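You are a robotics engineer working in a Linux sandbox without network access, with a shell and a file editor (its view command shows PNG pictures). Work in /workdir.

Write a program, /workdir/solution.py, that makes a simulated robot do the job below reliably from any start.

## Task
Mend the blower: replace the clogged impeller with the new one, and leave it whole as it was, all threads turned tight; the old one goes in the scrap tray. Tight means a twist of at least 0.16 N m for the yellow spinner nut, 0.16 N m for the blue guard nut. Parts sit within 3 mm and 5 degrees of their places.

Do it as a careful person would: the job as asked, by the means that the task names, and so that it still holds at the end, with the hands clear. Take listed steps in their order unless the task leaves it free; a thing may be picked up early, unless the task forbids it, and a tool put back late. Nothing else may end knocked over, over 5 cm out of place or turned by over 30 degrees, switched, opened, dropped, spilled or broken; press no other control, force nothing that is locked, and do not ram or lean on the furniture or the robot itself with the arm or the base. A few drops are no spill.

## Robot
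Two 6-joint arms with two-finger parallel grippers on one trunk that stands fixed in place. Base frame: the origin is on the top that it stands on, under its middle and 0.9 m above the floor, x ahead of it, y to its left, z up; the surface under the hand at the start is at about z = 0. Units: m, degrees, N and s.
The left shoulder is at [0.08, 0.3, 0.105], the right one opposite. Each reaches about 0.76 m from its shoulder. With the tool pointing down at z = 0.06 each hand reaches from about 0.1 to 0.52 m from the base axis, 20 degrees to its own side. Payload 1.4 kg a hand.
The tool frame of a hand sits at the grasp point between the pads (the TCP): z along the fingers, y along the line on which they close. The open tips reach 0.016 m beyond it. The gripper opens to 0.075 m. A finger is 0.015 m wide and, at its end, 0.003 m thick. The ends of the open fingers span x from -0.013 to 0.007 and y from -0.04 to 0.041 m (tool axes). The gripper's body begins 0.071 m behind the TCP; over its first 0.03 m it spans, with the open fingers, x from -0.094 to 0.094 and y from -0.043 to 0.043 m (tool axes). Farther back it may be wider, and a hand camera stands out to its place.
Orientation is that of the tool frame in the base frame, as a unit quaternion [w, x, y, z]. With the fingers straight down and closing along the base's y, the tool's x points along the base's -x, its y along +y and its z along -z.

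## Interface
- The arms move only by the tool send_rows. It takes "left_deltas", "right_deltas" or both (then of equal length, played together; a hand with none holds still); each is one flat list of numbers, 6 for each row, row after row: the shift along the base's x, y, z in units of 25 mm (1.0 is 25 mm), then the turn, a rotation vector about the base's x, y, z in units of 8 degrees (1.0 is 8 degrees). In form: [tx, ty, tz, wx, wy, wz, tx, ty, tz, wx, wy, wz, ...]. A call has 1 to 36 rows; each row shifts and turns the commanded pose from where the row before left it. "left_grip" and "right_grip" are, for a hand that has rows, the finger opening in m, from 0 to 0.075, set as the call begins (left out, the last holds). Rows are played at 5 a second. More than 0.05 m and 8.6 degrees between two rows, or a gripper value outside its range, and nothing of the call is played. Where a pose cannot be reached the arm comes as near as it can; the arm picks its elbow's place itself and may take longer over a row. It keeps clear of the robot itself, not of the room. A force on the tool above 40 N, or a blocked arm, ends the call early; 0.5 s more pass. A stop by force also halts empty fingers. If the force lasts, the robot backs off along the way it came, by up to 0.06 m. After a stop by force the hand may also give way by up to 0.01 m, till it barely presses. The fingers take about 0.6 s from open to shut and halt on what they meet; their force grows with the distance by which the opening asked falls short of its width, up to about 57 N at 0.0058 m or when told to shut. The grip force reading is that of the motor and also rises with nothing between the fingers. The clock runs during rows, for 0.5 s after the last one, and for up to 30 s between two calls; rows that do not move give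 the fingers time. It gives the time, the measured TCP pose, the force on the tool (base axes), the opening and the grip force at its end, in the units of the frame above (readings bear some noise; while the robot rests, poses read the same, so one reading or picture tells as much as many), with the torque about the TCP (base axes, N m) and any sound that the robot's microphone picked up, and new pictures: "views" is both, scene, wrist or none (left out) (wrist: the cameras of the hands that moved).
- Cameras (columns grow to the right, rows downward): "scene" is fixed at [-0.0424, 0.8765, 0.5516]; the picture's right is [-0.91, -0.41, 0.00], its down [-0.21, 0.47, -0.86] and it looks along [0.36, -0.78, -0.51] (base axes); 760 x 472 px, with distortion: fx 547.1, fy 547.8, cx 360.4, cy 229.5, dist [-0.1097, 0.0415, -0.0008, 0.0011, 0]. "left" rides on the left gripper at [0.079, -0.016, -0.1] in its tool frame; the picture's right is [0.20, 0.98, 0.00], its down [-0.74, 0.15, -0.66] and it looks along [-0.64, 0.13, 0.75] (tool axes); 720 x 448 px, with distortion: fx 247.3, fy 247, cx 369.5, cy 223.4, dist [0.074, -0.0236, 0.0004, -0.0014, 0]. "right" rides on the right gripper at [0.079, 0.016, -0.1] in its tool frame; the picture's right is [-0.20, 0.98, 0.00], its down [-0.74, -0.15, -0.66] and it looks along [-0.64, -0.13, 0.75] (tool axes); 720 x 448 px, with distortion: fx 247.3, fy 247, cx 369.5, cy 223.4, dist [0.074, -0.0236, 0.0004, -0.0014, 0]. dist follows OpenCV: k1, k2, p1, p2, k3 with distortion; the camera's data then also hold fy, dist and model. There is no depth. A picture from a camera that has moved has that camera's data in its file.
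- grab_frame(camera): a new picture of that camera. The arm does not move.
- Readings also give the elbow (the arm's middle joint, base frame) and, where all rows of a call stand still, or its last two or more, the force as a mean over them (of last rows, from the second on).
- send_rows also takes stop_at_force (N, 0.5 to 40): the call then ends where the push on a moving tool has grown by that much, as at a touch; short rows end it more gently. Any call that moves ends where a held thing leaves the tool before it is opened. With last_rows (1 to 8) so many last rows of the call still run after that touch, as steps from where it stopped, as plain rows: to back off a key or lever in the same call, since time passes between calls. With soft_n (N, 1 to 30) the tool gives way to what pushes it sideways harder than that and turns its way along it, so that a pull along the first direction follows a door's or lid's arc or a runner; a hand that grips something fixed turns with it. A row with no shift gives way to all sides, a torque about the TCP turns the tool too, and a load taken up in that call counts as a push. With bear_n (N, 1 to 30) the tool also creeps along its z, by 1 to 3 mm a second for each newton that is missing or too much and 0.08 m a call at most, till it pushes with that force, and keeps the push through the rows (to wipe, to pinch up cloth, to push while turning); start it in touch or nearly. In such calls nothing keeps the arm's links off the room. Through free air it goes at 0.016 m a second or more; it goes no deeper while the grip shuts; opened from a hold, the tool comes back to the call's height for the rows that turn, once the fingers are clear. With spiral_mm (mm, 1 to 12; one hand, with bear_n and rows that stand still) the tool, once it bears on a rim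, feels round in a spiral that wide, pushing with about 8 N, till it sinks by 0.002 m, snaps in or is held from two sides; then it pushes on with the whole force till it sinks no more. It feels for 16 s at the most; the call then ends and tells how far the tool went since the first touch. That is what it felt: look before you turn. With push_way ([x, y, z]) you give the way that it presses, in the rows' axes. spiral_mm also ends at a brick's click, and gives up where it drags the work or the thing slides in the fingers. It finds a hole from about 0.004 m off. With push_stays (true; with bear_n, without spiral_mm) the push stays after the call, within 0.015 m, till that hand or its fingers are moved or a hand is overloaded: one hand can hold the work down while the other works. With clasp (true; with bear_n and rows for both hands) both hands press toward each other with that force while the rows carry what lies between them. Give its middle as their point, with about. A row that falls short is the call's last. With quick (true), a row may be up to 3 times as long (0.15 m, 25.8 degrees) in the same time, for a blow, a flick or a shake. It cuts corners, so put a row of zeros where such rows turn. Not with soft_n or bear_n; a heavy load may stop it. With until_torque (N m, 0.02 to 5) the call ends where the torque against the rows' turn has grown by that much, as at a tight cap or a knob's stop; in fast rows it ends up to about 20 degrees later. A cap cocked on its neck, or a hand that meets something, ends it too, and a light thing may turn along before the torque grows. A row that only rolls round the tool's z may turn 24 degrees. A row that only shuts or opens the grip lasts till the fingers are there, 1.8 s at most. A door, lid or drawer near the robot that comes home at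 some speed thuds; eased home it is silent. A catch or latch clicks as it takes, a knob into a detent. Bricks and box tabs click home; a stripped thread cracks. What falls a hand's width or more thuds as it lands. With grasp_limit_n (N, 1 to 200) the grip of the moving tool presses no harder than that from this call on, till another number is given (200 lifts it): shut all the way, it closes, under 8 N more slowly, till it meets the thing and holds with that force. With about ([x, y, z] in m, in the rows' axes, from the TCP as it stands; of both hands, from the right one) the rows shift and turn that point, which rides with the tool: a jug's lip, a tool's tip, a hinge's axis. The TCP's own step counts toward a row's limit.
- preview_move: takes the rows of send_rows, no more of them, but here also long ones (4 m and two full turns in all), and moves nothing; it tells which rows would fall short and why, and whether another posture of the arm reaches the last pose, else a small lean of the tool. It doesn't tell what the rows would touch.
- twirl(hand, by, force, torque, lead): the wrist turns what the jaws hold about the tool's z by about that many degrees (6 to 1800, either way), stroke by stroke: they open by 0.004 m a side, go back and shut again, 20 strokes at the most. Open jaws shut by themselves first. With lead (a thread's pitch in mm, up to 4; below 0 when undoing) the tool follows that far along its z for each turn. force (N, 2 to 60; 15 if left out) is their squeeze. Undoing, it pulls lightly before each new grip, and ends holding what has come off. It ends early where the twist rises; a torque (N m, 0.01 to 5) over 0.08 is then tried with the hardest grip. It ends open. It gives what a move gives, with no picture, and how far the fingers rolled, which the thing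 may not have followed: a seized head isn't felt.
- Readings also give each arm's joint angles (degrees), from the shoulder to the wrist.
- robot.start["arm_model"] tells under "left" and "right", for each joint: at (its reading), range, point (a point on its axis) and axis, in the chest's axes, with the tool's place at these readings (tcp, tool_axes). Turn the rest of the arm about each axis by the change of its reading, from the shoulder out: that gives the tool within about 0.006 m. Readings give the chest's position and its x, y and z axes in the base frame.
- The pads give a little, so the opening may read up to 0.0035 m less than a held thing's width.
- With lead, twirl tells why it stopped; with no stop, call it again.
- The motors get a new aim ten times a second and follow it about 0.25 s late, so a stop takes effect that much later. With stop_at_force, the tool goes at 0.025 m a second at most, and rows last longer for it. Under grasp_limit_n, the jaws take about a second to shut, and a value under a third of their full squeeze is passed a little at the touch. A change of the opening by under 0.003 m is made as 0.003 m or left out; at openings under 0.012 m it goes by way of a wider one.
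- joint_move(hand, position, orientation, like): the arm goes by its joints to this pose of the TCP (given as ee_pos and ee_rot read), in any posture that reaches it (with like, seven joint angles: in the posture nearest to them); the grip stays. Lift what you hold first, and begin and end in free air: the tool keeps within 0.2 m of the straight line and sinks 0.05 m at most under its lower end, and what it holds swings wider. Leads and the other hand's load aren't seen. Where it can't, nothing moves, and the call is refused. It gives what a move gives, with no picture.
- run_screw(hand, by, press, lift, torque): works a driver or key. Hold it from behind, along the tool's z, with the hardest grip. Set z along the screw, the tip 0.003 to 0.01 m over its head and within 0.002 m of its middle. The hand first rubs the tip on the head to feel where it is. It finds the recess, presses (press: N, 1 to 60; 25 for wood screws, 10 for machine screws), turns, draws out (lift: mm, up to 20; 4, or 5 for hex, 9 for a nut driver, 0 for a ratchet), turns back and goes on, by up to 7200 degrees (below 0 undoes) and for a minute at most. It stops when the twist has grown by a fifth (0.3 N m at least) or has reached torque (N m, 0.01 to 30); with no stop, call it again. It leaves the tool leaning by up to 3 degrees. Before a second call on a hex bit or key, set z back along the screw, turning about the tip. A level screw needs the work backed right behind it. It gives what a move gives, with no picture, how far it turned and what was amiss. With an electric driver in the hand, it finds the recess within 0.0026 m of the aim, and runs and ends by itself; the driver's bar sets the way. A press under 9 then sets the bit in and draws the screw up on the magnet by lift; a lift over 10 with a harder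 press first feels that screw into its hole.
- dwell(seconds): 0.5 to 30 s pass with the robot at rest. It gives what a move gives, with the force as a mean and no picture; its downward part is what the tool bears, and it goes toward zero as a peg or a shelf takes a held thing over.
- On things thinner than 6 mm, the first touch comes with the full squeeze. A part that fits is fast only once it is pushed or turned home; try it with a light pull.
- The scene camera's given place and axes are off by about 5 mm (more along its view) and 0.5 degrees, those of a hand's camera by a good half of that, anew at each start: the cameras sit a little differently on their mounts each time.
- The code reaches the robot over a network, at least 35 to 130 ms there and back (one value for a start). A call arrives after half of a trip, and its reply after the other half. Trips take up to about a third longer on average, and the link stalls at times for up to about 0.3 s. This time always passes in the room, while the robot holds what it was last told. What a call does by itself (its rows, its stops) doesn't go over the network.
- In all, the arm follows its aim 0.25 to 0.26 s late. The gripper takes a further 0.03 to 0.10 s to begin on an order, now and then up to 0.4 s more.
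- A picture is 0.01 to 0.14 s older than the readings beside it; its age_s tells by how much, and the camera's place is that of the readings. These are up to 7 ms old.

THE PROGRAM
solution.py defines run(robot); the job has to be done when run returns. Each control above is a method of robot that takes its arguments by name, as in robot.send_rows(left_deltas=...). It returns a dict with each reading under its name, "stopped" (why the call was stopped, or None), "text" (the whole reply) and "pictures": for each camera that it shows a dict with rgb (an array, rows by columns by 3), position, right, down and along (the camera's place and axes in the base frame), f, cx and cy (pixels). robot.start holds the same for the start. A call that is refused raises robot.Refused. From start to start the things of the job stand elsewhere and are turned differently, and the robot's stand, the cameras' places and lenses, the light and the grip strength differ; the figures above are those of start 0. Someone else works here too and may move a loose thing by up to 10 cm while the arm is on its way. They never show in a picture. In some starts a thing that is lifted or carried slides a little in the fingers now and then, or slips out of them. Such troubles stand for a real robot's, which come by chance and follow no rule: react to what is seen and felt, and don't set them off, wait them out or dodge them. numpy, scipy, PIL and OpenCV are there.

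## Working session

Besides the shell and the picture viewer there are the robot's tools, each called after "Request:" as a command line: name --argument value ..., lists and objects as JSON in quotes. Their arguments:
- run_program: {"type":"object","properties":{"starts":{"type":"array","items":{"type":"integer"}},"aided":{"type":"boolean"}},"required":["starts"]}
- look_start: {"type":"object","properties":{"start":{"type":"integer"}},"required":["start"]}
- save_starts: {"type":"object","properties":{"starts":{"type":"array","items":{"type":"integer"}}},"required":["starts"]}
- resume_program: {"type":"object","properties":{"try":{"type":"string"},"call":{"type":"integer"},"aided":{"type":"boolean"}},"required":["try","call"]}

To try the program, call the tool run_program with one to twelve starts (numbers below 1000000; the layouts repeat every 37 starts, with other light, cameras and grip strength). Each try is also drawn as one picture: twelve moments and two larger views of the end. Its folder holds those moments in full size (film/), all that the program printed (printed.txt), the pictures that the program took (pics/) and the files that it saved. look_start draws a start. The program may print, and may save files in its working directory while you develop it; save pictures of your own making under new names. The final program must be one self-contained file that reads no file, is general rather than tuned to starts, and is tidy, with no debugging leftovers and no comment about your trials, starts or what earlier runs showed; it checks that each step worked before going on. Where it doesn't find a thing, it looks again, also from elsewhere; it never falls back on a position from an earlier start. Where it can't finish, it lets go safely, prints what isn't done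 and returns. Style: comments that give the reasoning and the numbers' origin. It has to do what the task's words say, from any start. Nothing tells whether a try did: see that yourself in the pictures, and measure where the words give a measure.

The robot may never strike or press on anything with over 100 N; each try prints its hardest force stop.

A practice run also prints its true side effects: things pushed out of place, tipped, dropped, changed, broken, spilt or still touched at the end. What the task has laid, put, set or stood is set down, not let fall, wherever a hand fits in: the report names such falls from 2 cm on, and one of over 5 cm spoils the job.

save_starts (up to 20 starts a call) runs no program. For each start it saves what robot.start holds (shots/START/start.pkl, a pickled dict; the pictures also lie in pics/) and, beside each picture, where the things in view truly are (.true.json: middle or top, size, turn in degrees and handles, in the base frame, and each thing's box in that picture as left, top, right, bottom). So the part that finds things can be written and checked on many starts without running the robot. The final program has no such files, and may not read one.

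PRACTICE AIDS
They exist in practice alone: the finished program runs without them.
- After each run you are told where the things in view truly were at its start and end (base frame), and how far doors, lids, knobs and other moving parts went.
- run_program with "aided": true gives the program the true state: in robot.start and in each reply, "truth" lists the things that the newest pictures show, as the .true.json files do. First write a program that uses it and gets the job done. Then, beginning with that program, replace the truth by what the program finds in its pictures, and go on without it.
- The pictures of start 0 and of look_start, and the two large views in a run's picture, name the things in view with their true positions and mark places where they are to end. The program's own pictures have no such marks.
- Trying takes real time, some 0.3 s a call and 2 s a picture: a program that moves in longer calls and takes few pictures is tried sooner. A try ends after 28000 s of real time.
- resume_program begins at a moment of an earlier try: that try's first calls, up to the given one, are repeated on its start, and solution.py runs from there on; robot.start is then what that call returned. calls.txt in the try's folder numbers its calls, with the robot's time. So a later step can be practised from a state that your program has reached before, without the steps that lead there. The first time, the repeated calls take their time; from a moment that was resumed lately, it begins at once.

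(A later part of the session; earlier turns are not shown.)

```bash
cd /workdir/dev; cat p3_arm.py
```

```text
# ---------------------------------------------------------------- the arms

GRIP = frame((0, 0, .008))      # the middle of the pads' ends, in the tool frame; all poses here are of this point
JOINTS = [0, 1, 3, 4, 5, 6]     # the third of the seven listed joints is a dummy
TRAVEL = .20                    # with the grip at this height, what it holds clears the blower by 0.03 m


class Setback(Exception):
    """A step went wrong in a way that a fresh start at it may mend."""


class Chain:
    """The arm as its motors believe it to be."""

    def __init__(self, model, chest):
        self.home, self.limits = np.array(model['at'])[JOINTS], np.array(model['range'])[JOINTS]
        self.points = np.array(model['point'])[JOINTS] + chest
        self.axes = np.array(model['axis'])[JOINTS]
        self.axes /= np.linalg.norm(self.axes, axis=1)[:, None]
        self.tool = frame(np.add(model['tcp'], chest), Rotation.from_matrix(np.array(model['tool_axes']).T).as_matrix())

    def fk(self, q, with_jacobian=False):
        R, t, P, A = np.eye(3), np.zeros(3), [], []
        for point, axis, angle in zip(self.points, self.axes, q - self.home):
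            P.append(R @ point + t)
            A.append(R @ axis)
            R = R @ rot(axis * angle)
            t = P[-1] - R @ point
        T = frame(t, R) @ self.tool
        return (T, np.vstack([np.cross(A, T[:3, 3] - P).T, np.transpose(A)])) if with_jacobian else T

    def bearing(self, p):
        return np.degrees(np.arctan2(p[1] - self.points[0, 1], p[0] - self.points[0, 0]))

    def ik(self, T, q=None):
        if q is None:       # elbow up, hand down
            az = self.bearing(T[:3, 3])
            q = np.array([az * self.axes[0, 2], 15, 90, 75, 90, wrap(heading(T) - az) * self.axes[5, 2]])
        for _ in range(25):
            now, J = self.fk(q, True)
            e = gap(T, now)
            e[3:] = np.radians(e[3:])
            if np.abs(e).max() < 2e-5:
                return q
            dq = np.degrees(np.linalg.solve(J.T @ J + 1e-6 * np.eye(6), J.T @ e))
            q = q + dq * min(1, 20 / np.abs(dq).max())
        return None


class Arm:
    """One arm, moved in true coordinates.

    The readings come from the motors, whose zeros are off by degrees. `errors` holds the six joint
    offsets, a shift of the whole arm and the camera's slip on its mount; Survey learns them.
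    """
    PRIOR = np.array([.8, .8, 1.8, 3.5, 1.5, 1.7] + [.0035] * 3 + [.0025] * 3 + [.3] * 3)

    def __init__(self, robot, side):
        self.robot, self.side = robot, side
        self.chain = Chain(robot.start['arm_model'][side], np.array(robot.start['chest position']))
        self.foot = self.chain.points[0, :2]
        self.errors = np.zeros(15)
        self.bias = np.zeros(6)         # what the command needs beyond the aim to overcome sag and friction
        self.load = None                # the part in the fingers
        self.gripped = self.held = None     # its frame in that of the grip: as it was taken, and as last seen
        self.mount = None
        self.note(robot.start)
        self.mount = inv(self.tcp) @ Picture(robot.start['pictures'][side]).T
        self.note(robot.start)
        self.sent, self.aim = self.tcp, self.q

    def note(self, reply):
        r = {k[len(self.side) + 1:]: v for k, v in reply.items() if k.startswith(self.side + '_')}
        self.reply, self.picture = reply, None
        self.tcp = frame(r['ee_pos'], Rotation.from_quat(np.roll(r['ee_rot'], -1)).as_matrix())
        self.width, self.squeeze = r['gripper_width'], r['gripper_force']
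        self.force, self.moment = np.array(r.get('mean force', r['wrist_force'])), np.array(r['moment'])
        if self.mount is not None and self.side in reply.get('pictures', {}):
            self.picture = Picture(reply['pictures'][self.side])
            self.tcp = self.picture.T @ inv(self.mount)     # the camera's axes come with more digits
        coarse = np.array(r['joint angles'])[JOINTS]
        fine = self.chain.ik(self.tcp, coarse)
        self.q = coarse if fine is None else fine

    def shift(self, errors):
        # The offsets leave the hand's place nearly right in the starting posture and grow from there.
        return errors[6:9] + self.chain.tool[:3, 3] - self.chain.fk(self.chain.home + errors[:6])[:3, 3]

    def true_tool(self, q, errors):
        return frame(self.shift(errors)) @ self.chain.fk(q + errors[:6])

    def lens(self, errors=None):
        """The camera in the tool frame."""
        return nudge(self.mount, (self.errors if errors is None else errors)[9:])

    def camera(self, errors=None):
        errors = self.errors if errors is None else errors
        return self.true_tool(self.q, errors) @ self.lens(errors)

    def pose(self, q=None):
        return self.true_tool(self.q if q is None else q, self.errors) @ GRIP

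    def angles(self, T, near=None):
        """Motor angles that would put the grip truly at T, and how far each is from its limits."""
        offsets = self.errors[:6]
        q = self.chain.ik(frame(-self.shift(self.errors)) @ T @ inv(GRIP), None if near is None else near + offsets)
        if q is None:
            return None, None
        both = np.array([q - offsets, q])       # the limits bind the reading, the hard stops the true joint
        return q - offsets, np.minimum(both - self.chain.limits[:, 0], self.chain.limits[:, 1] - both).min(0)

    def solve(self, T, margin=3., near=None):
        """Motor angles for T, or None. A nearly straight elbow is weak and inexact."""
        q, room = self.angles(T, near)
        return q if q is not None and room.min() > margin and q[2] > 35 else None

    def eased(self, T, margin=4.):
        """T tipped outward, or rolled back, by as little as brings it within reach: the wrist bends by 88 degrees at most."""
        for _ in range(50):
            if self.solve(T, margin) is not None:
                return T
            q, room = self.angles(T)
            if q is not None and room[5] <= margin:
                T = min((T @ level(0, 0, a) for a in (-2.5, 2.5)), key=lambda T: abs(self.angles(T, q)[0][5]))
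            else:
                az = np.radians(self.chain.bearing(T[:3, 3]) if q is None else q[0] * self.chain.axes[0, 2])
                T = nudge(T, [0, 0, 0, 2.5 * np.sin(az), -2.5 * np.cos(az), 0])
        raise Setback('a place is out of reach')

    def facing(self, p, turn=0., lean=0.):
        """A downward pose at p, turned by `turn` from the arm's own plane."""
        return self.eased(downward(p, self.chain.bearing(p) + turn, lean))

    def send(self, angles, grip=None, wait=0, still=0, look=False, **options):
        """Plays one row for each set of motor angles, with `wait` rows at rest before and `still` after."""
        rows = [np.zeros(6)] * wait
        for q in angles:
            T = self.chain.fk(np.clip(q + self.bias, *(self.chain.limits + [.7, -.7]).T))
            rows.append(gap(T, self.sent) / ([.025] * 3 + [8.] * 3))
            self.sent, self.aim = T, q
        rows += [np.zeros(6)] * still
        for start in range(0, len(rows), 36):
            args = {self.side + '_deltas': np.ravel(rows[start:start + 36]).tolist(), **options}
            if grip is not None:
                args[self.side + '_grip'] = float(grip)
            if look and start + 36 >= len(rows):
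                args['views'] = 'wrist'
            self.note(self.robot.send_rows(**args))
            cut = bool(self.reply['stopped']) or 'out of reach' in self.reply['text']
            if cut or 'bear_n' in options:       # the robot goes on from where the hand now is
                self.sent, self.aim = self.tcp, self.q - self.bias
            if self.load and self.width < self.load.width - .008:
                lost, self.load = self.load, None
                lost.lose()
                raise Setback(f'the {lost.name} left the fingers')
            if cut:
                return False
        return True

    def steps(self, way, step, turn):
        """Angles along way(0..1), eased at both ends, in rows of at most `step` m and `turn` degrees."""
        n = 1
        while True:
            t = np.arange(1, n + 1) / n
            qs = [way(s) for s in t - .5 * np.sin(2 * np.pi * t) / (2 * np.pi)]
            if any(q is None for q in qs):
                raise Setback('a pose on the way is out of reach')
            Ts = [self.sent] + [self.chain.fk(q + self.bias) for q in qs]
            d = np.array([gap(b, a) for a, b in zip(Ts, Ts[1:])])
            size = np.c_[np.linalg.norm(d[:, :3], axis=1) / step, np.linalg.norm(d[:, 3:], axis=1) / turn]
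            if size.max() <= 1:
                return qs
            if n > 150:
                raise Setback('the way has a jump')
            n = max(n + 1, int(n * min(size.max(), 4)))

    def catch_up(self):
        """Takes what was last commanded as the aim, so that a way can begin there without a jump."""
        q = self.chain.ik(self.sent, self.aim + self.bias)
        self.aim = self.aim if q is None else q - self.bias

    def line(self, T, step=.03, turn=7.5, **options):
        self.catch_up()
        T0 = self.pose(self.aim)
        d = gap(T, T0)
        return self.send(self.steps(lambda s: self.solve(nudge(T0, d * s), -3., self.aim), step, turn), **options)

    def swing(self, T, step=.045, turn=8., **options):
        """Goes to T evenly in every joint."""
        self.bias = np.zeros(6)
        self.catch_up()
        q0, q1 = self.aim, self.solve(T, 0.)
        if q1 is None:
            raise Setback('a pose is out of reach')
        return self.send(self.steps(lambda s: q0 + (q1 - q0) * s, step, turn), **options)

    def raised(self, T):
        return self.eased(lifted(T, max(0., TRAVEL - T[2, 3])))

    def travel(self, T, grip=None, **options):
        """Goes to T over the top of things."""
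        here = self.pose()
        legs = [(self.line, T)]
        if norm(T[:2, 3] - here[:2, 3]) > .02 or abs(wrap(heading(T) - heading(here))) > 20:
            legs = [(self.line, self.raised(here))] * bool(here[2, 3] < TRAVEL - .015)
            legs += [(self.swing, self.raised(T)), (self.line, T)] if T[2, 3] < TRAVEL - .03 else [(self.swing, T)]
        for move, goal in legs:
            if not move(goal, step=.04, **(dict(options, grip=grip) if goal is T else {})):
                raise Setback('the way was blocked')

    def miss(self):
        d = gap(self.pose(self.aim), self.pose())
        return norm(d[:3]), norm(d[3:])

    def settle(self, within=.001, tries=3, **options):
        """In free air: adds what the soft joints fall short by to the command until the hand is there.

        The hand comes to rest with a scatter of about 0.7 mm, so a small miss is made up only in part.
        """
        for _ in range(tries):
            metres, degrees = self.miss()
            if metres < within and degrees < 700 * within:
                break
            self.bias = np.clip(self.bias + (.9 if metres > .002 else .6) * (self.aim - self.q), -2.5, 2.5)
            self.send([self.aim], **options)

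    def look(self, past_load=True):
        """The picture from where the hand is, with the hand and, if so wished, what it holds blanked out."""
        if self.picture is None:
            self.send([], still=1, look=True)
        self.picture.clear[:] = 1
        hide_hand(self.picture, self.side, self.width, self.lens())
        for body in solids(self.load.model) if self.load and past_load else []:
            self.picture.hide(apply(GRIP @ self.held, body), self.lens())
        return self.picture


class Survey:
    """Kalman filter over both arms' errors and the places (x, y, yaw, z) of the blower and of one loose part."""
    BLOWER, LOOSE = np.arange(30, 34), np.arange(34, 38)
    PLAY = spread(.0005, .15)       # play in the joints, which differs from picture to picture
    STEPS = np.array([.01] * 6 + [1e-5] * 6 + [.01] * 3 + [1e-5, 1e-5, .01, 1e-5])

    def __init__(self, arms):
        self.x = np.zeros(38)
        self.P = np.diag(np.r_[Arm.PRIOR, Arm.PRIOR, np.zeros(8)] ** 2)
        self.own = {arm.side: np.arange(15) + 15 * i for i, arm in enumerate(arms)}
        self.arms = arms

    def expect(self, slot, place, metres, degrees, height=0.):
        self.x[slot] = *place[:2, 3], heading(place), place[2, 3]
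        self.P[slot, :] = self.P[:, slot] = 0
        self.loosen(slot, metres, degrees, height)

    def loosen(self, slot, metres, degrees, height=0.):
        self.P[slot, slot] += np.square([metres, metres, degrees, height])

    def where(self, slot):
        return level(*self.x[slot])

    def predict(self, arm, slot):
        """The view as a function of the state, the part of the state that it needs, and its value and spread."""
        i = np.r_[self.own[arm.side], slot]

        def view(x):
            return inv(level(*x[15:])) @ arm.camera(x[:15])

        T, J = jacobian(view, self.x[i], self.STEPS)
        return view, i, T, J @ self.P[np.ix_(i, i)] @ J.T + self.PLAY

    def absorb(self, view, i, T, H, noise):
        """Takes in that a picture showed view(x[i]) to be T, with the information H."""
        x0, P = self.x[i], self.P[np.ix_(i, i)]
        x = x0
        for _ in range(3):
            Tx, J = jacobian(view, x, self.STEPS[:len(i)])
            W = np.linalg.inv(J @ P @ J.T + noise)
            step = self.P[:, i] @ J.T @ W @ (gap(T, Tx) + J @ (x - x0))
            x = x0 + step[i]
        C = self.P[:, i] @ J.T
        P = self.P - C @ (W - W @ np.linalg.solve(W + H, W)) @ C.T
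        self.P = (P + P.T) / 2      # round-off in its symmetry would grow with every update
        self.x = self.x + step
        for arm in self.arms:
            arm.errors = self.x[self.own[arm.side]]

    def observe(self, arm, model, slot, search=0, start=None):
        """Fits the model in the arm's picture; returns the camera's pose in the model's frame, or None."""
        pic, joints = arm.look(), self.own[arm.side][:6]
        self.P[joints, joints] += .03 ** 2      # sag makes the offsets drift with the posture
        view, i, T0, S = self.predict(arm, slot)
        T, H, share, met = fit_view(pic, model, T0, S, search, start)
        d = gap(T, T0)
        self.last = share, met, d @ np.linalg.solve(S, d), d
        if share < .5 or met < min(30, len(model) / 8) or d @ np.linalg.solve(S, d) > 60:
            return None
        self.absorb(view, i, T, H, self.PLAY)
        return T

    def observe_fingers(self, arm):
        """The camera sits up to 5 mm off its given place; the fingers in its picture tell where."""
        pic, i, noise = arm.look(), self.own[arm.side], spread(.0005, .1)
        pic.clear[:] = 1
        T0, J = jacobian(arm.lens, self.x[i], self.STEPS[:15])
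        T, H, share, met = fit_view(pic, finger_model(arm.side, arm.width), T0, J @ self.P[np.ix_(i, i)] @ J.T + noise, 20)
        self.last = share, met, 0, gap(T, T0)
        if share > .72:
            self.absorb(arm.lens, i, T, H, noise)
        return share > .72
```

```bash
cd /workdir/dev; cat p1_core.py p2_parts.py
```

```text
import numpy as np
import cv2
from scipy.spatial.distance import cdist
from scipy.spatial.transform import Rotation


# ---------------------------------------------------------------- frames (4 x 4; metres, degrees)

def rot(v):
    return cv2.Rodrigues(np.radians(np.array(v, float)))[0]


def rotvec(R):
    return np.degrees(Rotation.from_matrix(R).as_rotvec())


def frame(p=(0, 0, 0), R=np.eye(3)):
    T = np.eye(4)
    T[:3, :3], T[:3, 3] = R, p
    return T


def inv(T):
    return frame(-T[:3, :3].T @ T[:3, 3], T[:3, :3].T)


def apply(T, P):
    return np.asarray(P) @ T[:3, :3].T + T[:3, 3]


def nudge(T, d):
    """T shifted by d[:3] and turned about its own origin by d[3:]."""
    return frame(T[:3, 3] + d[:3], rot(d[3:]) @ T[:3, :3])


def gap(T, T0):
    """The nudge that takes T0 to T."""
    return np.r_[T[:3, 3] - T0[:3, 3], rotvec(T[:3, :3] @ T0[:3, :3].T)]


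def level(x, y, yaw=0., z=0.):
    return frame((x, y, z), rot((0, 0, yaw)))


def lifted(T, dz):
    return frame((0, 0, dz)) @ T


def heading(T):
    return np.degrees(np.arctan2(-T[0, 1], T[1, 1]))


def turned(T, yaw):
    """T turned about its own z until it has the heading `yaw`."""
    return T @ level(0, 0, yaw - heading(T))


def tilt(T):
    return np.degrees(np.arccos(np.clip(T[2, 2], -1, 1)))


def wrap(a, period=360.):
    return (a + period / 2) % period - period / 2


def downward(p, yaw, lean=0.):
    """Fingers down at p. A lean about the closing line keeps the pads upright and adds reach."""
    return frame(p, rot((0, 0, yaw)) @ rot((0, -lean, 0)) @ np.diag([-1., 1, -1]))


def norm(v):
    return float(np.linalg.norm(v))


# ---------------------------------------------------------------- pictures

class Picture:
    def __init__(self, data):
        self.rgb = data['rgb']
        axes = Rotation.from_matrix(np.array([data['right'], data['down'], data['along']]).T)
        self.T = frame(data['position'], axes.as_matrix())
        self.f = np.array([data['f'], data.get('fy', data['f'])])
        self.c = np.array([data['cx'], data['cy']])
        self.dist = np.array(data.get('dist', np.zeros(5)), float)
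        self.smooth = cv2.GaussianBlur(self.rgb.astype(np.float32), (0, 0), .8)
        self.clear = np.ones(self.rgb.shape[:2], np.uint8)      # 0 where the own hand hides the view

    def project(self, P, T):
        """Pixels of points P for a camera at T; far outside the picture where they can't be seen."""
        X = (np.asarray(P) - T[:3, 3]) @ T[:3, :3]
        z = np.maximum(X[..., 2], 1e-3)
        x, y = X[..., 0] / z, X[..., 1] / z
        r2 = np.minimum(x * x + y * y, 3.6 if self.dist[0] > 0 else 1.3)   # the lens model folds back beyond
        k1, k2, p1, p2, k3 = self.dist
        k = 1 + r2 * (k1 + r2 * (k2 + r2 * k3))
        return np.stack([x * k + 2 * p1 * x * y + p2 * (r2 + 2 * x * x),
                         y * k + p1 * (r2 + 2 * y * y) + 2 * p2 * x * y], -1) * self.f + self.c

    def rays(self, uv, T):
        K = np.array([[self.f[0], 0, self.c[0]], [0, self.f[1], self.c[1]], [0, 0, 1]])
        n = cv2.undistortPointsIter(np.array(uv, float).reshape(-1, 1, 2), K, self.dist, None, None, (3, 40, 1e-9))
        d = np.c_[n.reshape(-1, 2), np.ones(len(n))] @ T[:3, :3].T
        return d / np.linalg.norm(d, axis=1)[:, None]

    def on_plane(self, uv, T, z):
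        d = self.rays(uv, T)
        return T[:3, 3] + d * ((z - T[2, 3]) / np.minimum(d[:, 2], -1e-3))[:, None]

    def hide(self, P, T, margin=3):
        """Marks as hidden what lies behind the convex body with the corners P."""
        hull = cv2.convexHull(np.clip(self.project(P, T), -3000, 3000).astype(np.int32))
        cv2.fillConvexPoly(self.clear, hull, 0)
        cv2.polylines(self.clear, [hull], True, 0, 2 * margin + 1)

    def shows(self, uv):
        h, w = self.clear.shape
        inside = (uv > 3).all(-1) & (uv < [w - 4, h - 4]).all(-1)
        i = np.clip(uv, 0, [w - 1, h - 1]).astype(int)
        return inside & (self.clear[i[..., 1], i[..., 0]] > 0)


# ---------------------------------------------------------------- edge models and their fit
# A model is a table of points on edges: place (3), outward normal (3), direction (3), the height of
# the wall under the edge, and whether the part is known to be the brighter side (1) or not (0).

def path(P, wall=0., bright=0, out=None):
    """The middles of the legs of a line of points; outward is to its right unless given."""
    P = np.array(P, float)
    along = np.diff(P, axis=0)
    along /= np.linalg.norm(along, axis=1)[:, None]
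    out = np.cross(along, (0, 0, 1)) if out is None else np.broadcast_to(out, along.shape)
    return np.c_[(P[1:] + P[:-1]) / 2, out, along, np.full(len(along), wall), np.full(len(along), bright)]


def edge(a, b, n, **kind):
    return path(np.linspace(a, b, n + 1), **kind)


def circle(r, z, n):
    a = np.linspace(0, 2 * np.pi, n + 1)
    return np.c_[r * np.cos(a), r * np.sin(a), np.full(n + 1, z)]


def ring(r, z, n, out=1, **kind):
    return path(circle(r / np.cos(np.pi / n), z, n)[::out], **kind)


def placed(M, T):
    return np.c_[apply(T, M[:, :3]), M[:, 3:6] @ T[:3, :3].T, M[:, 6:9] @ T[:3, :3].T, M[:, 9:]]


def outline(pic, M, T):
    """Pixels and outward picture normals of a model, and which points make a clean step in the picture."""
    P = M[:, :3]
    u = pic.project(P, T)
    t = pic.project(P + M[:, 6:9] * 1e-4, T) - u
    n = np.c_[t[:, 1], -t[:, 0]] / (np.linalg.norm(t, axis=1)[:, None] + 1e-12)
    n *= np.sign(((pic.project(P + M[:, 3:6] * 1e-4, T) - u) * n).sum(1))[:, None]
    up = np.cross(M[:, 3:6], M[:, 6:9])
    wall = ((pic.project(P - M[:, 9:10] * up, T) - u) * n).sum(1)       # where it shows, it has the top's colour
    from_above = (((T[:3, 3] - P) * up).sum(1) > 0) | (M[:, 9] == 0) & (M[:, 10] == 0)
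    return u, n, pic.shows(u) & (wall < 1) & from_above


def find_edges(pic, M, T, reach):
    """For each model point the likeliest step within `reach` pixels along its normal."""
    u, n, ok = outline(pic, M, T)
    s = np.arange(-reach - 4, reach + 4.01, .5)
    side = np.linspace(-2.5, 2.5, 5)[:, None, None, None] * np.c_[-n[:, 1], n[:, 0]][:, None]
    X = (u[:, None] + s[:, None] * n[:, None] + side).astype(np.float32)
    S = np.array([cv2.remap(pic.smooth, x[..., 0], x[..., 1], cv2.INTER_LINEAR, borderMode=cv2.BORDER_REPLICATE) for x in X])
    profile = S.mean(0)
    step, s = profile[:, 6:-8] - profile[:, 8:-6], s[7:-7]
    # A true edge runs smoothly along itself; the speckles of the counter do not.
    rough = S.mean(3).std(0)
    rough = sum(rough[:, k:k + len(s)] for k in range(5, 10)) / 5
    g = np.where(M[:, 10:] != 0, step.mean(2) * M[:, 10:], np.linalg.norm(step, axis=2) / 1.7)
    q = g / (1 + rough)
    peak = (g[:, 1:-1] >= g[:, :-2]) & (g[:, 1:-1] > g[:, 2:])
    score = np.where(peak, np.tanh(q[:, 1:-1] / 8) * np.exp(-.5 * (s[1:-1] / reach) ** 2), 0)
    i, j = np.arange(len(M)), score.argmax(1) + 1
    a, b, c = g[i, j - 1], g[i, j], g[i, j + 1]
    offset = s[j] + .25 * (a - c) / np.minimum(a - 2 * b + c, -1e-6)
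    found = ok & (score.max(1) > 0) & (q[i, j] > 1)
    return u + offset[:, None] * n, n, ok, found, np.tanh(q[i, j] / 4)


def support(pic, M, T):
    _, _, _, found, weight = find_edges(pic, M, T, 2)
    return weight[found].sum()


def coarse_turn(pic, M, T, reach):
    """The camera T turned so that the model, slid as a whole by up to `reach` pixels, meets most edges."""
    u, n, ok = outline(pic, M, T)
    if ok.sum() < 10:
        return T
    light = cv2.GaussianBlur(np.sqrt(pic.smooth.mean(2) + 10) * 2, (0, 0), 1.3)
    gx, gy = [cv2.copyMakeBorder(cv2.Sobel(light, -1, *d) * pic.clear, *[reach] * 4, 0) for d in ((1, 0), (0, 1))]
    votes, size = 0, 2 * reach + 1
    for (x, y), (a, b), bright in zip(np.round(u[ok]).astype(int), n[ok], M[ok, 10]):
        g = np.clip(-gx[y:y + size, x:x + size] * a - gy[y:y + size, x:x + size] * b, -6, 6)
        votes = votes + (g * bright if bright else .5 * np.abs(g))
    shift = np.array(np.unravel_index(votes.argmax(), votes.shape)[::-1]) - reach
    seen, expected = pic.rays([u[ok].mean(0) + shift, u[ok].mean(0)], T)
    return nudge(T, np.r_[0, 0, 0, np.degrees(np.cross(seen, expected))])


def fit_view(pic, M, prior, cov, search=0, start=None):
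    """Camera pose in the model's frame, its information matrix, and the share and count of edges met."""
    T = start if start is not None else coarse_turn(pic, M, prior, search) if search else prior
    weight, h = np.linalg.inv(cov), np.diag([1e-5] * 3 + [1e-2] * 3)
    for reach in (12, 8, 5, 3, 2, 2) if search > 25 else (6, 4, 3, 2, 2):
        e, n, visible, ok, w = find_edges(pic, M, T, reach)
        if ok.sum() < 8:
            return prior, np.zeros((6, 6)), 0., 0
        for _ in range(3):
            r, *moved = [((pic.project(M[ok, :3], nudge(T, d)) - e[ok]) * n[ok]).sum(1) for d in [np.zeros(6), *h]]
            J = (np.array(moved) - r).T / np.diag(h)
            W = 2 * w[ok] / (1 + (3 * r / reach) ** 2) ** 2       # a good edge counts as 0.7 px
            H = J.T @ (J * W[:, None])
            T = nudge(T, -np.linalg.solve(H + weight, J.T @ (W * r) + weight @ gap(T, prior)))
    met = int((np.abs(r) < .8).sum())
    return T, H, met / visible.sum(), met


def spread(metres, degrees):
    return np.diag(np.r_[np.broadcast_to(metres, 3), np.broadcast_to(degrees, 3)] ** 2)


def jacobian(f, x, steps):
    T = f(x)
    return T, np.array([gap(f(x + d), T) / d.sum() for d in np.diag(steps)]).T


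def fit_pose(pic, M, place, eye, metres, degrees, search=0):
    """The pose of a model that is thought to be at `place` before a camera at `eye`, and the share and count met."""
    T0, J = jacobian(lambda x: inv(nudge(place, x)) @ eye, np.zeros(6), [1e-5] * 3 + [.01] * 3)
    cov = J @ spread(metres, degrees) @ J.T + spread(.0001, .03)
    T, _, share, met = fit_view(pic, M, T0, cov, search)
    likely = gap(T, T0) @ np.linalg.solve(cov, gap(T, T0)) < 25
    return eye @ inv(T), share * likely, met * likely


def best_turn(pic, M, T, symmetry):
    """The camera T taken round the model's axis to where most edges are met."""
    return max((level(0, 0, a) @ T for a in np.arange(0, symmetry, 3)), key=lambda T: support(pic, M, T))


# ---------------------------------------------------------------- the parts (measured in pictures of them)
# Each part's frame stands in the middle of its underside; the blower's has x along the two studs.

STUD = .098                         # from the shaft to each guard stud
RIM, STUD_TOP = .116, .128          # heights of the housing's rim and of the studs' tips
FLOOR, SHAFT_TOP = .049, .092       # heights of the impeller's seat and of the shaft's tip
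HUB = .036                          # height of an impeller's hub
PITCH = .001                        # of all three threads, which are right-handed


def guard_model():
    parts = [ring(.087, .004, 120, wall=.004), ring(.060, .004, 96, -1, wall=.004, bright=1),
             ring(.036, .004, 32, -1, wall=.003, bright=1), ring(.039, .004, 32, wall=.003, bright=1),
             ring(.012, .024, 24, wall=.02)]
    for a, b in ((.017, .033), (.042, .057)):
        spoke = np.vstack([edge((a, -.0018, .004), (b, -.0018, .004), 4, wall=.003, bright=1),
                           edge((b, .0018, .004), (a, .0018, .004), 4, wall=.003, bright=1)])
        parts += [placed(spoke, level(0, 0, 45 * k)) for k in range(8)]
    ear = [(.088, -.012, .004), (.110, -.012, .004), (.110, .012, .004), (.088, .012, .004)]
    ear = np.vstack([edge(p, q, 6, wall=.004) for p, q in zip(ear, ear[1:])])
    return np.vstack(parts + [ear, placed(ear, level(0, 0, 180))])


def housing_model():
    """A scroll of 20 straight pieces, the outlet's top plate and the two posts with their studs."""
    a, r = np.radians(np.linspace(100, 360, 21)), np.linspace(.0668, .086, 21)
    parts = []
    for inset, way in ((0, 1), (.0031, -1)):
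        corners = np.c_[(r - inset) * np.cos(a), (r - inset) * np.sin(a), np.full(21, RIM)][::way]
        parts += [edge(p, q, 4, wall=.06, bright=way < 0) for p, q in zip(corners, corners[1:])]
    outlet = [(.086, 0, RIM), (.086, .0996, RIM), (-.0122, .0996, RIM), (-.0122, .068, RIM)]
    parts += [edge(p, q, n, wall=.06) for p, q, n in zip(outlet, outlet[1:], (20, 20, 6))]
    post = np.vstack([ring(.008, RIM - .0003, 14, wall=.06), ring(.0022, STUD_TOP, 6, wall=.012)])
    return np.vstack(parts + [placed(post, level(x, 0)) for x in (-STUD, STUD)])


GUARD, HOUSING = guard_model(), housing_model()
OUTLET = HOUSING[(HOUSING[:, 1] > .03) & (np.hypot(HOUSING[:, 0], HOUSING[:, 1]) > .094)]   # shows beside the guard
# A nut is a grooved wheel, 12 mm thick, on a brass collar of 4 mm; its edges as seen from above and from below.
FLIP = frame((0, 0, .016), rot((0, 180, 0)))
BORE = ring(.0033, .016, 12, -1, bright=1)
COLLAR = np.vstack([ring(.0074, .016, 24, wall=.004), ring(.0074, .012, 24, wall=-.004), ring(.0029, .016, 12, -1, bright=1)])
NUT = np.vstack([ring(.0126, .016, 32, wall=.012), ring(.0126, .004, 32, wall=-.012), BORE,
                 placed(np.vstack([ring(.0126, .012, 32, wall=.012), ring(.0126, 0, 32, wall=-.012), COLLAR]), FLIP)])
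# The ways a fallen nut may lie: the height of its wheel's middle, and its frame about that middle.
LIES = [(height, level(0, 0, yaw) @ frame(R=rot((0, lean, 0))) @ frame((0, 0, -.01)))
        for lean, height, step in ((0, .01, 360), (35, .013, 45), (90, .013, 20), (145, .012, 45), (180, .006, 360))
        for yaw in range(0, 360, step)]
IMPELLER = np.vstack([ring(.0518, .0518, 72, wall=.002), ring(.0428, .0518, 60, -1, wall=.002, bright=1),
                      ring(.0118, HUB, 24, wall=HUB, bright=1), ring(.004, HUB, 12, -1, bright=1)])
TRAY = np.vstack([placed(edge((.08, -.08, .03), (.08, .08, .03), 16), level(0, 0, 90 * k)) for k in range(4)])

# Corners of the right hand's open fingers in the tool frame: tip, knee and shoulder of the outer edge
# that faces the camera, then front tip, back tip and root of the pad.
FINGERS = np.array([[[8.4, -37.5, 14.2], [9.2, -41.8, -14.5], [10.1, -54.1, -46.8],
                     [6.9, -37.5, 17.8], [-7.4, -37.5, 17.4], [-47.3, -37.5, -35.4]],
                    [[9.8, 38.8, 14.0], [10.6, 43.9, -16.7], [11.4, 59.6, -56.0],
                     [7.1, 37.5, 13.8], [-8.1, 37.5, 10.9], [-41.5, 37.5, -53.3]]]) / 1000
WIDE = .075


def fingers(side, width):
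    closed = (WIDE - width) / 2 * np.array([[[0, 1, 0]], [[0, -1, 0]]])
    return (FINGERS + closed) * [1, 1 if side == 'right' else -1, 1]


def finger_model(side, width):
    parts = []
    for tip, knee, shoulder, front, back, root in fingers(side, width):
        out = np.array([0, np.sign(tip[1]), 0])
        parts += [edge(tip, knee, 10, out=out), edge(knee, shoulder, 16, out=out)[1:-2],
                  edge(front, back, 3, out=-out), edge(back, root, 24, out=-out)[:-3]]
    return np.vstack(parts)


def solids(M):
    """Convex bodies that cover a part; the guard's are such that the blower shows through its grille."""
    if M is not GUARD:
        return [np.vstack([M[:, :3], M[:, :3] * [1, 1, 0]])]
    flat = [np.vstack([circle(a, 0, 32)[k:k + 2], circle(b, 0, 32)[k:k + 2]]) for a, b in ((.06, .087), (.036, .039)) for k in range(32)]
    for count, a, b, half in (8, 0, .06, .0018), (2, .08, .11, .012):       # spokes and ears
        bar = [(x, y, 0) for x in (a, b) for y in (-half, half)]
        flat += [apply(level(0, 0, 360 * k / count), bar) for k in range(count)]
    return [np.vstack([P, P + (0, 0, .004)]) for P in flat] + [np.vstack([circle(.013, z, 12) for z in (0, .024)])]


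def hide_hand(pic, side, width, lens):
    for tip, knee, shoulder, front, back, root in fingers(side, width):
        inner = [[v[0], front[1], v[2]] for v in (knee, shoulder)]
        pic.hide([tip, front, back, knee, inner[0], (back + root) / 2], lens)
        pic.hide([knee, shoulder, shoulder - [0, 0, .03], *inner, (back + root) / 2, root], lens)
    pic.clear[int(pic.project(np.array([.011, 0, -.06]), lens)[1]):] = 0       # the gripper's body


# ---------------------------------------------------------------- finding things in a picture

CELL = .003
GRID = np.stack(np.meshgrid(np.arange(-.18, .78, CELL), np.arange(-.9, .9, CELL)), -1)     # all within reach


def cell(p):
    return tuple(np.clip(np.round((p[:2] - GRID[0, 0]) / CELL), 0, np.array(GRID.shape[1::-1]) - 1).astype(int).tolist())


def from_above(pic, T, image, z):
    """`image` laid out on GRID at the height z, and which cells are in sight and not too aslant."""
    u = pic.project(np.dstack([GRID, np.full(GRID.shape[:2], z)]), T).astype(np.float32)
    steep = np.linalg.norm(GRID - T[:2, 3], axis=2) < 2 * (T[2, 3] - z)
    return cv2.remap(image, u[..., 0], u[..., 1], cv2.INTER_LINEAR), pic.shows(u) & steep


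def best_cells(scores, yaws, count):
    """(x, y, yaw, score) of the highest peaks that lie apart."""
    best, found = np.max(scores, 0), []
    for _ in range(count):
        i, j = np.unravel_index(best.argmax(), best.shape)
        found.append((*GRID[i, j], yaws[np.argmax([s[i, j] for s in scores])], best[i, j]))
        cv2.circle(best, (int(j), int(i)), 7, -1e6, -1)
    return found


def shape_matches(pic, T, M, z, yaws):
    """Places at which the picture's edges run the way the model's do, on the model's main level."""
    height = np.median(M[:, 2])
    M = M[np.abs(M[:, 2] - height) < .006]
    view, seen = from_above(pic, T, np.sqrt(cv2.GaussianBlur(pic.smooth, (0, 0), 1) + 10), z + height)
    gx, gy = cv2.Sobel(view, -1, 1, 0), cv2.Sobel(view, -1, 0, 1)
    a, b, power = [cv2.GaussianBlur(v.sum(2), (0, 0), .8) for v in (gx * gx - gy * gy, 2 * gx * gy, gx * gx + gy * gy)]
    weight = (seen / (power + 3)).astype(np.float32)        # 3: about what the counter's speckles give
    half, scores = int(np.abs(M[:, :2]).max() * 1.5 / CELL), []
    for yaw in yaws:
        m = placed(M, level(0, 0, yaw))
        kernels = np.zeros((2, 2 * half + 1, 2 * half + 1), np.float32)
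        j, i = (np.round(m[:, :2] / CELL).astype(int) + half).T
        np.add.at(kernels, (0, i, j), m[:, 3] ** 2 - m[:, 4] ** 2)
        np.add.at(kernels, (1, i, j), 2 * m[:, 3] * m[:, 4])
        scores.append((cv2.filter2D(a * weight, -1, kernels[0]) + cv2.filter2D(b * weight, -1, kernels[1])) / len(m))
    return [c[:3] for c in best_cells(scores, yaws, 3) if c[3] > .1]


def tint(pic, colour):
    """How much of the colour each pixel has, from 0 to 1, after taking out the light's cast."""
    grey = np.median(pic.smooth[::4, ::4] / (pic.smooth[::4, ::4].mean(2, keepdims=True) + 1), (0, 1))
    r, g, b = np.moveaxis(pic.smooth / np.clip(grey, .85, 1.15).astype(np.float32), 2, 0)
    excess = {'blue': b - r, 'brown': r - b, 'yellow': g - b - np.abs(r - g), 'red': r - g - np.abs(g - b)}[colour]
    return np.clip((excess / (np.maximum(r, b) + 20) - .12) / .2, 0, 1)


def tray_match(pic, T):
    """(x, y, yaw, score) of the square that is most nearly filled with red while a band round it is not.

    What is out of sight counts neither way, so a tray that is partly hidden is still placed rightly.
    """
    view, seen = from_above(pic, T, tint(pic, 'red'), .025)
    x, y = np.meshgrid(*[np.arange(-46, 47) * CELL] * 2)
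    yaws, scores = np.arange(0, 90, 10), []
    for yaw in np.radians(yaws):
        size = np.maximum(np.abs(x * np.cos(yaw) + y * np.sin(yaw)), np.abs(y * np.cos(yaw) - x * np.sin(yaw)))
        inside, band = np.float32(size < .08), np.float32((size >= .08) & (size < .1))
        scores.append((cv2.filter2D((2 * view - 1) * seen, -1, inside) - cv2.filter2D(view * seen, -1, band)) / inside.sum())
    return best_cells(scores, yaws, 1)[0]


def nut_matches(pic, T, colour, z):
    """The middles of patches of the colour that would have the size of a nut at the height z."""
    mask = cv2.morphologyEx(np.uint8(tint(pic, colour) > .5), cv2.MORPH_OPEN, np.ones((3, 3)))
    found = []
    for contour in cv2.findContours(mask, cv2.RETR_EXTERNAL, cv2.CHAIN_APPROX_SIMPLE)[0]:
        patch = cv2.moments(cv2.convexHull(contour))
        if patch['m00'] > 60:
            p = pic.on_plane([patch['m10'] / patch['m00'], patch['m01'] / patch['m00']], T, z)[0]
            wheel = np.vstack([p + circle(.0126, dz, 16) for dz in (-.006, .006)])
            size = patch['m00'] / (cv2.contourArea(cv2.convexHull(np.float32(pic.project(wheel, T)))) + 1)
            if .5 < size < 1.35:        # on its side it looks smaller
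                found.append((abs(size - 1), *p[:2]))
    return [(x, y, 0.) for _, x, y in sorted(found)[:4]]


def bare_counter(pic, T):
    """Cells seen to be bare, and cells seen at all. The counter is evenly speckled; things are smooth or edged."""
    light = np.log(pic.rgb.astype(np.float32).mean(2) + 15)
    grain = np.abs(cv2.GaussianBlur(light, (0, 0), .9) - cv2.GaussianBlur(light, (0, 0), 2.2))
    grain = cv2.medianBlur(np.clip(grain * 4000, 0, 255).astype(np.uint8), 11)
    view, seen = from_above(pic, T, np.float32((grain > 30) & (grain < 200)), 0.)
    return seen & (cv2.GaussianBlur(view, (0, 0), 1.5) > .7), seen
```

```bash
cd /workdir/dev; cat dbg.py h_drop.py mk.sh n.sh off.py; ls /workdir /workdir/tries 2>/dev/null | head -80
```

```text
# ======== dev harness
import pickle, traceback, time, zlib, base64
LOG = []
NOTES = open('notes.txt', 'w')
np.set_printoptions(linewidth=250, suppress=True, precision=4)
BASE = [0]
def say(*a):
    print('#%d t=%.0f' % (len(LOG) - 1 + BASE[0], LOG[-1]['clock']), *a, file=NOTES, flush=True)
def pack(r):
    r = dict(r); r['pictures'] = {k: {**v, 'rgb': cv2.imencode('.png', v['rgb'])[1]} for k, v in r.get('pictures', {}).items()}
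    return r
class Rec:
    def __init__(s, robot):
        s.robot = robot; s.start = robot.start; s.Refused = robot.Refused; LOG.append(pack(robot.start))
    def __getattr__(s, name):
        def f(**k):
            r = getattr(s.robot, name)(**k); e = pack(r); e['call'] = (name, k); LOG.append(e); return r
        return f
def extra(r):
    std = ('clock', 'left_', 'right_', 'chest', 'left joints', 'right joints', 'truth', 'stops so far')
    return ' | '.join(l for l in r.get('text', '').split('\n') if l and not l.startswith(std))
MM = [1000, 1000, 1000, 1, 1, 1]
def v1(v): return '[' + ' '.join('%.1f' % x for x in v) + ']'
def truth(r, name): return [t for t in r.get('truth', []) if name in t['name'] and 'centre' in t]
def caller():
    import sys
    f, n = sys._getframe(2), []
    while f and len(n) < 3:
        c = f.f_code.co_name
        if c not in ('send', 'note', 'f', 'w', 'run', 'attempt', 'look', 'line', 'swing', '<lambda>'): n.append(c)
        f = f.f_back
    return '<'.join(n[:2])
_note = Arm.note
def note(s, reply):
    _note(s, reply)
    LOG[-1]['dbg'] = dict(side=s.side, q=s.q, sent=getattr(s, 'sent', None), aim=getattr(s, 'aim', None), bias=s.bias, errors=s.errors, mount=s.mount, pose=s.pose(), tcp=s.tcp, held=s.held if s.load else None, load=s.load and s.load.name)
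    if hasattr(s, 'aim'):
        a = s; say(caller(), a.side[0], v1(a.pose()[:3, 3] * 1000), 'y%.0f l%.0f' % (heading(a.pose()), np.degrees(np.arccos(min(1, -a.pose()[2, 2])))), 'miss', v1(gap(a.pose(), a.pose(a.aim)) * MM), 'F', v1(a.force), 'Mz %.2f' % a.moment[2], 'w%.1f' % (a.width * 1000), 'P' if a.picture else '', extra(a.reply))
Arm.note = note
def wrapm(cls, name, after):
    g = getattr(cls, name)
    def w(s, *a, **k):
        r = g(s, *a, **k); after(s, r, *a, **k); return r
    setattr(cls, name, w)
def last(s): return 'share %.2f n %d chi %.0f ' % s.last[:3] + v1(s.last[3] * MM)
def o1(s, T, arm, model, slot, *a, **k):
    LOG[-1].setdefault('fits', []).append((model, T, s.x.copy(), slot))
    say('     obs', 'ok' if T is not None else 'FAIL', last(s), v1(s.x[slot] * [1000, 1000, 1, 1000]))
wrapm(Survey, 'observe', o1)
wrapm(Survey, 'observe_fingers', lambda s, r, arm: say('     fingers', r, last(s), 'err', v1(arm.errors * ([1] * 6 + [1000] * 6 + [1] * 3))))
def tr(j, thing, P):
    name = {'blower': 'yellow' if j.yellow.fitted else 'spare', 'blue nut': 'blue', 'yellow nut': 'yellow', 'guard': 'inlet'}.get(thing.name, thing.name)
    t = truth(j.arm.reply, name)
    if not t or P is None: return ''
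    t = min(t, key=lambda t: norm(np.array(t['centre'][:2]) - P[:2, 3]))
    c = apply(P, (0, 0, t['size'][2] / 2)) if name != 'spare' else apply(P, (0, .0105, .064))
    return 'est-truth ' + v1((c - t['centre']) * 1000) + ' yaw %.0f/%.0f tilt %s' % (heading(P), t['yaw'], t['tilt'])
wrapm(Job, 'spot', lambda j, r, thing, *a: say('     spot', thing.name, None if r[0] is None else v1(np.r_[r[0][:2, 3] * 1000, heading(r[0])]), '%.2f' % r[1], tr(j, thing, r[0])))
wrapm(Job, 'spot_astray', lambda j, r, thing: say('     astray', thing.name, None if r is None else v1(np.r_[r[:3, 3] * 1000, tilt(r), np.degrees(np.arctan2(r[1, 2], r[0, 2]))]), tr(j, thing, r)))
wrapm(Job, 'watch', lambda j, r, thing, **k: say('     watch', thing.name, r, tr(j, j.blower if thing.fitted else thing, (j.blower if thing.fitted else thing).place)))
def o2(j, r):
    a = j.arm; P = a.pose() @ a.held; LOG[-1]['held'] = a.held
    say('     held', last(j.survey), 'to seat', v1(gap(P, j.survey.where(Survey.BLOWER) @ a.load.seat) * MM), 'tilt %.1f' % np.degrees(np.arccos(min(1, P[2, 2]))), tr(j, a.load, P))
wrapm(Job, 'see_held', o2)
wrapm(Job, 'is_free', lambda j, r, nut: say('     is_free', r, 'rise %.2f' % (nut.rise * 1000), v1(np.array(j.pull) * 1000)))
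def freeze(job):
    keep = [(a.robot, a.reply, a.picture) for a in job.arms]
    for a in job.arms: a.robot = a.reply = a.picture = None
    fl, job.failures = job.failures, None
    class P(pickle.Pickler):
        def persistent_id(s, o):
            if isinstance(o, type) and o.__name__ in globals() and o is globals()[o.__name__] and o.__module__ == Job.__module__: return o.__name__
            if isinstance(o, np.ndarray): return next((n for n in ('NUT', 'GUARD', 'IMPELLER', 'TRAY') if globals()[n] is o), None)
    import io; f = io.BytesIO(); P(f).dump(job)
    for a, k in zip(job.arms, keep): a.robot, a.reply, a.picture = k
    job.failures = fl
    return zlib.compress(f.getvalue())
def thaw(data, robot):
    class U(pickle.Unpickler):
        def persistent_load(s, n): return globals()[n]
    import io; job = U(io.BytesIO(zlib.decompress(data))).load()
    for a in job.arms: a.robot = robot; a.reply = robot.start
    job.failures = Setback, robot.Refused
    return job
STATE = []
def mark(job, i):
    open('state_%02d.bin' % i, 'wb').write(pickle.dumps((i, len(LOG) - 1 + BASE[0], freeze(job))))
def hook(job, i): pass
_print = print
def print(*a, **k):
    if 'file' not in k and a and a[0] == 'Setback:':
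        say('!!!!! SETBACK', a[1], '|', '<'.join(f.name for f in traceback.extract_tb(a[1].__traceback__)[::-1][:5])); a = (*a, '#%d' % (len(LOG) - 1 + BASE[0]))
    _print(*a, **k)
def run(robot):
    i = -1
    try:
        robot = Rec(robot); first = 0
        if STATE:
            cands = [(a, b, thaw(c, robot)) for a, b, c in (pickle.loads(base64.b64decode(s)) for s in STATE)]
            first, BASE[0], job = min(cands, key=lambda c: sum(norm(a.tcp[:3, 3] - robot.start[a.side + '_ee_pos']) for a in c[2].arms))
        else: job = Job(robot)
        for i, (what, f) in list(enumerate(job.steps()))[first:]:
            mark(job, i); say('=====', i, what)
            if hook(job, i): break
            if not job.attempt(f):
                print('NOT DONE', what); job.give_up(); break
        say('===== end'); print('ended at step', i, LOG[-1]['clock'])
    except Exception: say(traceback.format_exc()); print('step', i, traceback.format_exc()[-150:])
    finally: pickle.dump(LOG, open('log.pkl', 'wb'))

# practice hook: lets parts fall so as to exercise the recovery
RNG = np.random.default_rng()
DROPPED = set()
def drop(job, part, z):
    arm = job.arm; T = arm.pose(); arm.line(arm.eased(lifted(T, max(0., z - T[2, 3]))))
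    arm.load = None; arm.send([], grip=OPEN, still=8, look=True); part.lose()
    say('DROP', part.name, 'from %.0f' % (z * 1000), [(t['centre'], t['tilt']) for t in arm.reply.get('truth', []) if part.name.split()[0] in t['name'] and 'centre' in t])
_park = Job.park
def park(job, part):
    if part.model is NUT and id(part) not in DROPPED:
        DROPPED.add(id(part)); drop(job, part, RNG.uniform(.16, .2)); raise Setback('practice drop')
    _park(job, part)
Job.park = park
def hook(job, i):
    if i in (3, 4):
        nut = job.blue[i - 3]
        for _ in range(2):
            if not job.attempt(lambda: job.take(nut, 10)): return True
            drop(job, nut, RNG.uniform(.08, .2))
            if not job.attempt(lambda: None): print('no recovery'); return True
    return i == 6
#!/bin/bash
# mk.sh [hookfile] [statefile ...]
cd /workdir/dev; cat p1_core.py p2_parts.py p3_arm.py p4_job.py dbg.py > ../solution.py
[ -n "$1" ] && [ "$1" != - ] && cat $1 >> ../solution.py
shift
for f in "$@"; do echo "STATE.append('$(base64 -w0 $f)')" >> ../solution.py; python3 -c "import pickle;print('$f resume call',pickle.load(open('$f','rb'))[:2])"; done
python3 -m py_compile ../solution.py
#!/bin/bash
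# n.sh run from to [width]  : compact notes between call numbers
awk -v a=$2 -v b=$3 '/^#/{n=substr($1,2)+0; if(n>=a&&n<=b) print}' /workdir/runs/$1/notes.txt | grep -v -E "${X:-watch blower|obs ok}" | sed -E 's/ t=[0-9]+//; s/ miss / m/; s/  +/ /g' | cut -c1-${4:-150}
# offline replay helpers: job state at a logged call
from ana import *
class R0: Refused=KeyError
def unpack(r):
    r=dict(r); r['pictures']={k:{**v,'rgb':cv2.imdecode(v['rgb'],1) if v['rgb'].ndim!=3 else v['rgb']} for k,v in r.get('pictures',{}).items()}; return r
def jobat(L,i,run=None,step=None):
    r=R0(); r.start=unpack(L[0])
    if step is None: job=Job(r)
    else:
        import zlib
        class U(pickle.Unpickler):
            def persistent_load(s,n): return globals()[n]
        job=U(io.BytesIO(zlib.decompress(pickle.load(open(f'/workdir/runs/{run}/state_{step:02d}.bin','rb'))[2]))).load()
    setcall(job,L,i); return job
def setcall(job,L,i):
    d=L[i]['dbg']; a=job.arm=job.arms[d['side']=='right']; a.errors=d['errors'].copy(); job.survey.x[job.survey.own[a.side]]=a.errors
    a.mount=d['mount']; a.note(unpack(L[i]))
/workdir:
__pycache__
dev
pics
runs
shots
solution.py
start0
```

```bash
cd /workdir/dev; ls ../runs | tail -12; ./n.sh 016_start18 44 64 190
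```

```text
014_start10
014_start12
014_start7
014_start8
015_start13
015_start15
015_start16
015_start18
016_start13
016_start15
016_start17
016_start18
#44 is_free<unscrew l [243.6 290.7 140.1] y75 l11 m[-0.3 0.8 -1.7 0.5 -0.2 -0.5] F [-1.1 0.0 -9.4] Mz -0.03 w24.8 P 
#45 is_free<unscrew l [243.8 290.7 139.9] y75 l11 m[-0.1 0.8 0.1 0.5 -0.2 -0.6] F [1.5 0.5 1.3] Mz -0.03 w24.8 
#45 is_free False rise 5.61 [-0.1 0.3]
#46 stroke<regrip l [243.8 290.1 139.8] y-81 l10 m[-0.1 0.2 0.1 0.2 -0.2 0.2] F [-0.5 -0.1 -0.8] Mz 0.03 w41.6 P 
#47 stroke<unscrew l [243.5 290.2 140.5] y75 l10 m[-0.6 0.4 0.4 0.2 -0.1 -0.3] F [-0.1 -0.2 1.2] Mz 0.02 w23.8 P 
#48 is_free<unscrew l [243.5 290.3 142.2] y75 l10 m[-0.6 0.6 -0.3 0.1 -0.1 -0.3] F [-0.8 0.1 -0.4] Mz 0.01 w23.8 P 
#49 is_free<unscrew l [243.6 290.4 143.8] y75 l10 m[-0.4 0.7 -0.6 0.1 -0.2 -0.3] F [-0.1 -0.9 -1.2] Mz 0.00 w23.8 P 
#49 is_free True rise 6.05 [3.7 3.3]
#50 unscrew<take_off l [243.8 289.8 156.0] y-3 l10 m[-0.1 0.2 -0.1 0.0 -0.0 0.2] F [0.2 0.0 -1.3] Mz 0.06 w23.8 P 
#50 held share 0.83 n 25 chi 0 [-1.3 -0.2 1.4 -0.1 0.2 0.0] to seat [0.9 -0.1 20.5 0.3 0.3 61.5] tilt 0.4 est-truth [0.9 -0.5 -2.0] yaw -3/-121 tilt 0
#51 drop<park l [243.7 289.6 161.8] y-3 l10 m[-0.1 -0.2 -0.4 0.1 -0.1 -0.2] F [-1.8 0.5 -3.0] Mz 0.01 w23.8 
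#52 drop<park l [243.6 289.9 162.0] y-3 l10 m[-0.2 0.1 -0.2 0.0 -0.2 -0.1] F [-0.4 0.1 -0.4] Mz 0.01 w41.6 P 
#52 DROP blue nut from 162 [([0.243, 0.291, 0.135], 0), ([0.333, 0.116, 0.129], 0)]
#52 !!!!! SETBACK practice drop | park<take_off<<lambda><attempt
#53 back_off<<module> l [243.8 289.8 162.2] y-3 l10 m[0.0 0.0 0.0 0.1 -0.2 -0.1] F [-0.7 -0.3 -0.1] Mz -0.05 w41.6 
#54 back_off<<module> l [244.3 288.1 199.7] y-3 l18 m[0.5 -1.7 -0.3 -0.1 0.1 -0.1] F [-0.3 -0.2 0.2] Mz 0.01 w41.6 
#55 travel<search l [243.5 288.0 199.7] y-3 l18 m[-0.8 -0.1 -0.3 -0.1 -0.3 0.3] F [-0.7 0.2 -0.5] Mz -0.02 w41.6 P 
#55 astray blue nut [245.2 290.1 124.2 1.0 -147.8] est-truth [2.1 -1.0 -2.8] yaw -0/-121 tilt 0
#55 watch blue nut True est-truth [2.1 -1.0 -2.8] yaw -0/-121 tilt 0
#56 travel<retrieve l [244.9 289.8 204.0] y-3 l18 m[-0.3 -0.3 -0.2 -0.0 -0.2 -0.1] F [0.5 0.7 1.5] Mz -0.01 w41.6 P 
#56 astray blue nut [245.5 290.5 123.6 1.1 158.9] est-truth [2.3 -0.5 -3.4] yaw -0/-121 tilt 0
#56 watch blue nut True est-truth [2.3 -0.5 -3.4] yaw -0/-121 tilt 0
#57 travel<approach l [242.5 289.6 199.0] y-74 l24 m[-1.4 -0.0 -0.1 -0.0 -0.1 0.3] F [-0.1 -0.4 0.7] Mz 0.06 w41.6 P 
#57 watch blue nut True est-truth [-0.6 -0.6 -85.0] yaw -63/-63 tilt 0
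#58 travel<approach l [241.6 289.3 159.7] y-75 l17 m[-1.4 -0.5 -1.4 0.1 0.2 -0.2] F [-0.5 -0.8 -0.5] Mz 0.03 w41.6 P 
#58 watch blue nut True est-truth [-0.1 -0.4 -85.0] yaw -63/-63 tilt 0
#59 approach<unscrew l [241.6 288.8 139.3] y-76 l15 m[-1.8 -1.0 0.2 0.1 -0.0 -0.3] F [-0.8 0.8 1.1] Mz -0.02 w41.6 
#60 settle<approach l [243.5 290.1 138.6] y-75 l15 m[0.2 0.2 -0.5 0.1 -0.0 0.1] F [-0.1 0.1 0.0] Mz -0.01 w41.6 
#61 stroke<unscrew l [249.7 294.0 140.0] y53 l17 m[6.4 4.1 0.4 1.3 -1.7 -21.6] F [0.9 2.3 0.3] Mz -0.05 w0.0 P stopped in row 9 (left hand): the held thing left the tool; the commanded pose 
#62 holding<unscrew l [251.3 294.3 139.8] y53 l17 m[1.6 0.3 -0.2 0.1 -0.2 0.0] F [0.6 0.2 -0.1] Mz -0.03 w41.6 
#62 !!!!! SETBACK the fingers missed the blue nut | holding<unscrew<take_off<retrieve<attempt
#63 back_off<<module> l [251.3 294.3 139.8] y53 l17 m[1.6 0.3 -0.2 0.1 -0.2 0.0] F [-0.2 0.2 -0.2] Mz -0.02 w41.6 
#64 back_off<<module> l [251.8 293.3 199.2] y53 l22 m[0.5 -0.9 -0.8 0.0 0.2 -0.1] F [-1.7 0.8 -2.7] Mz -0.02 w41.6 
```

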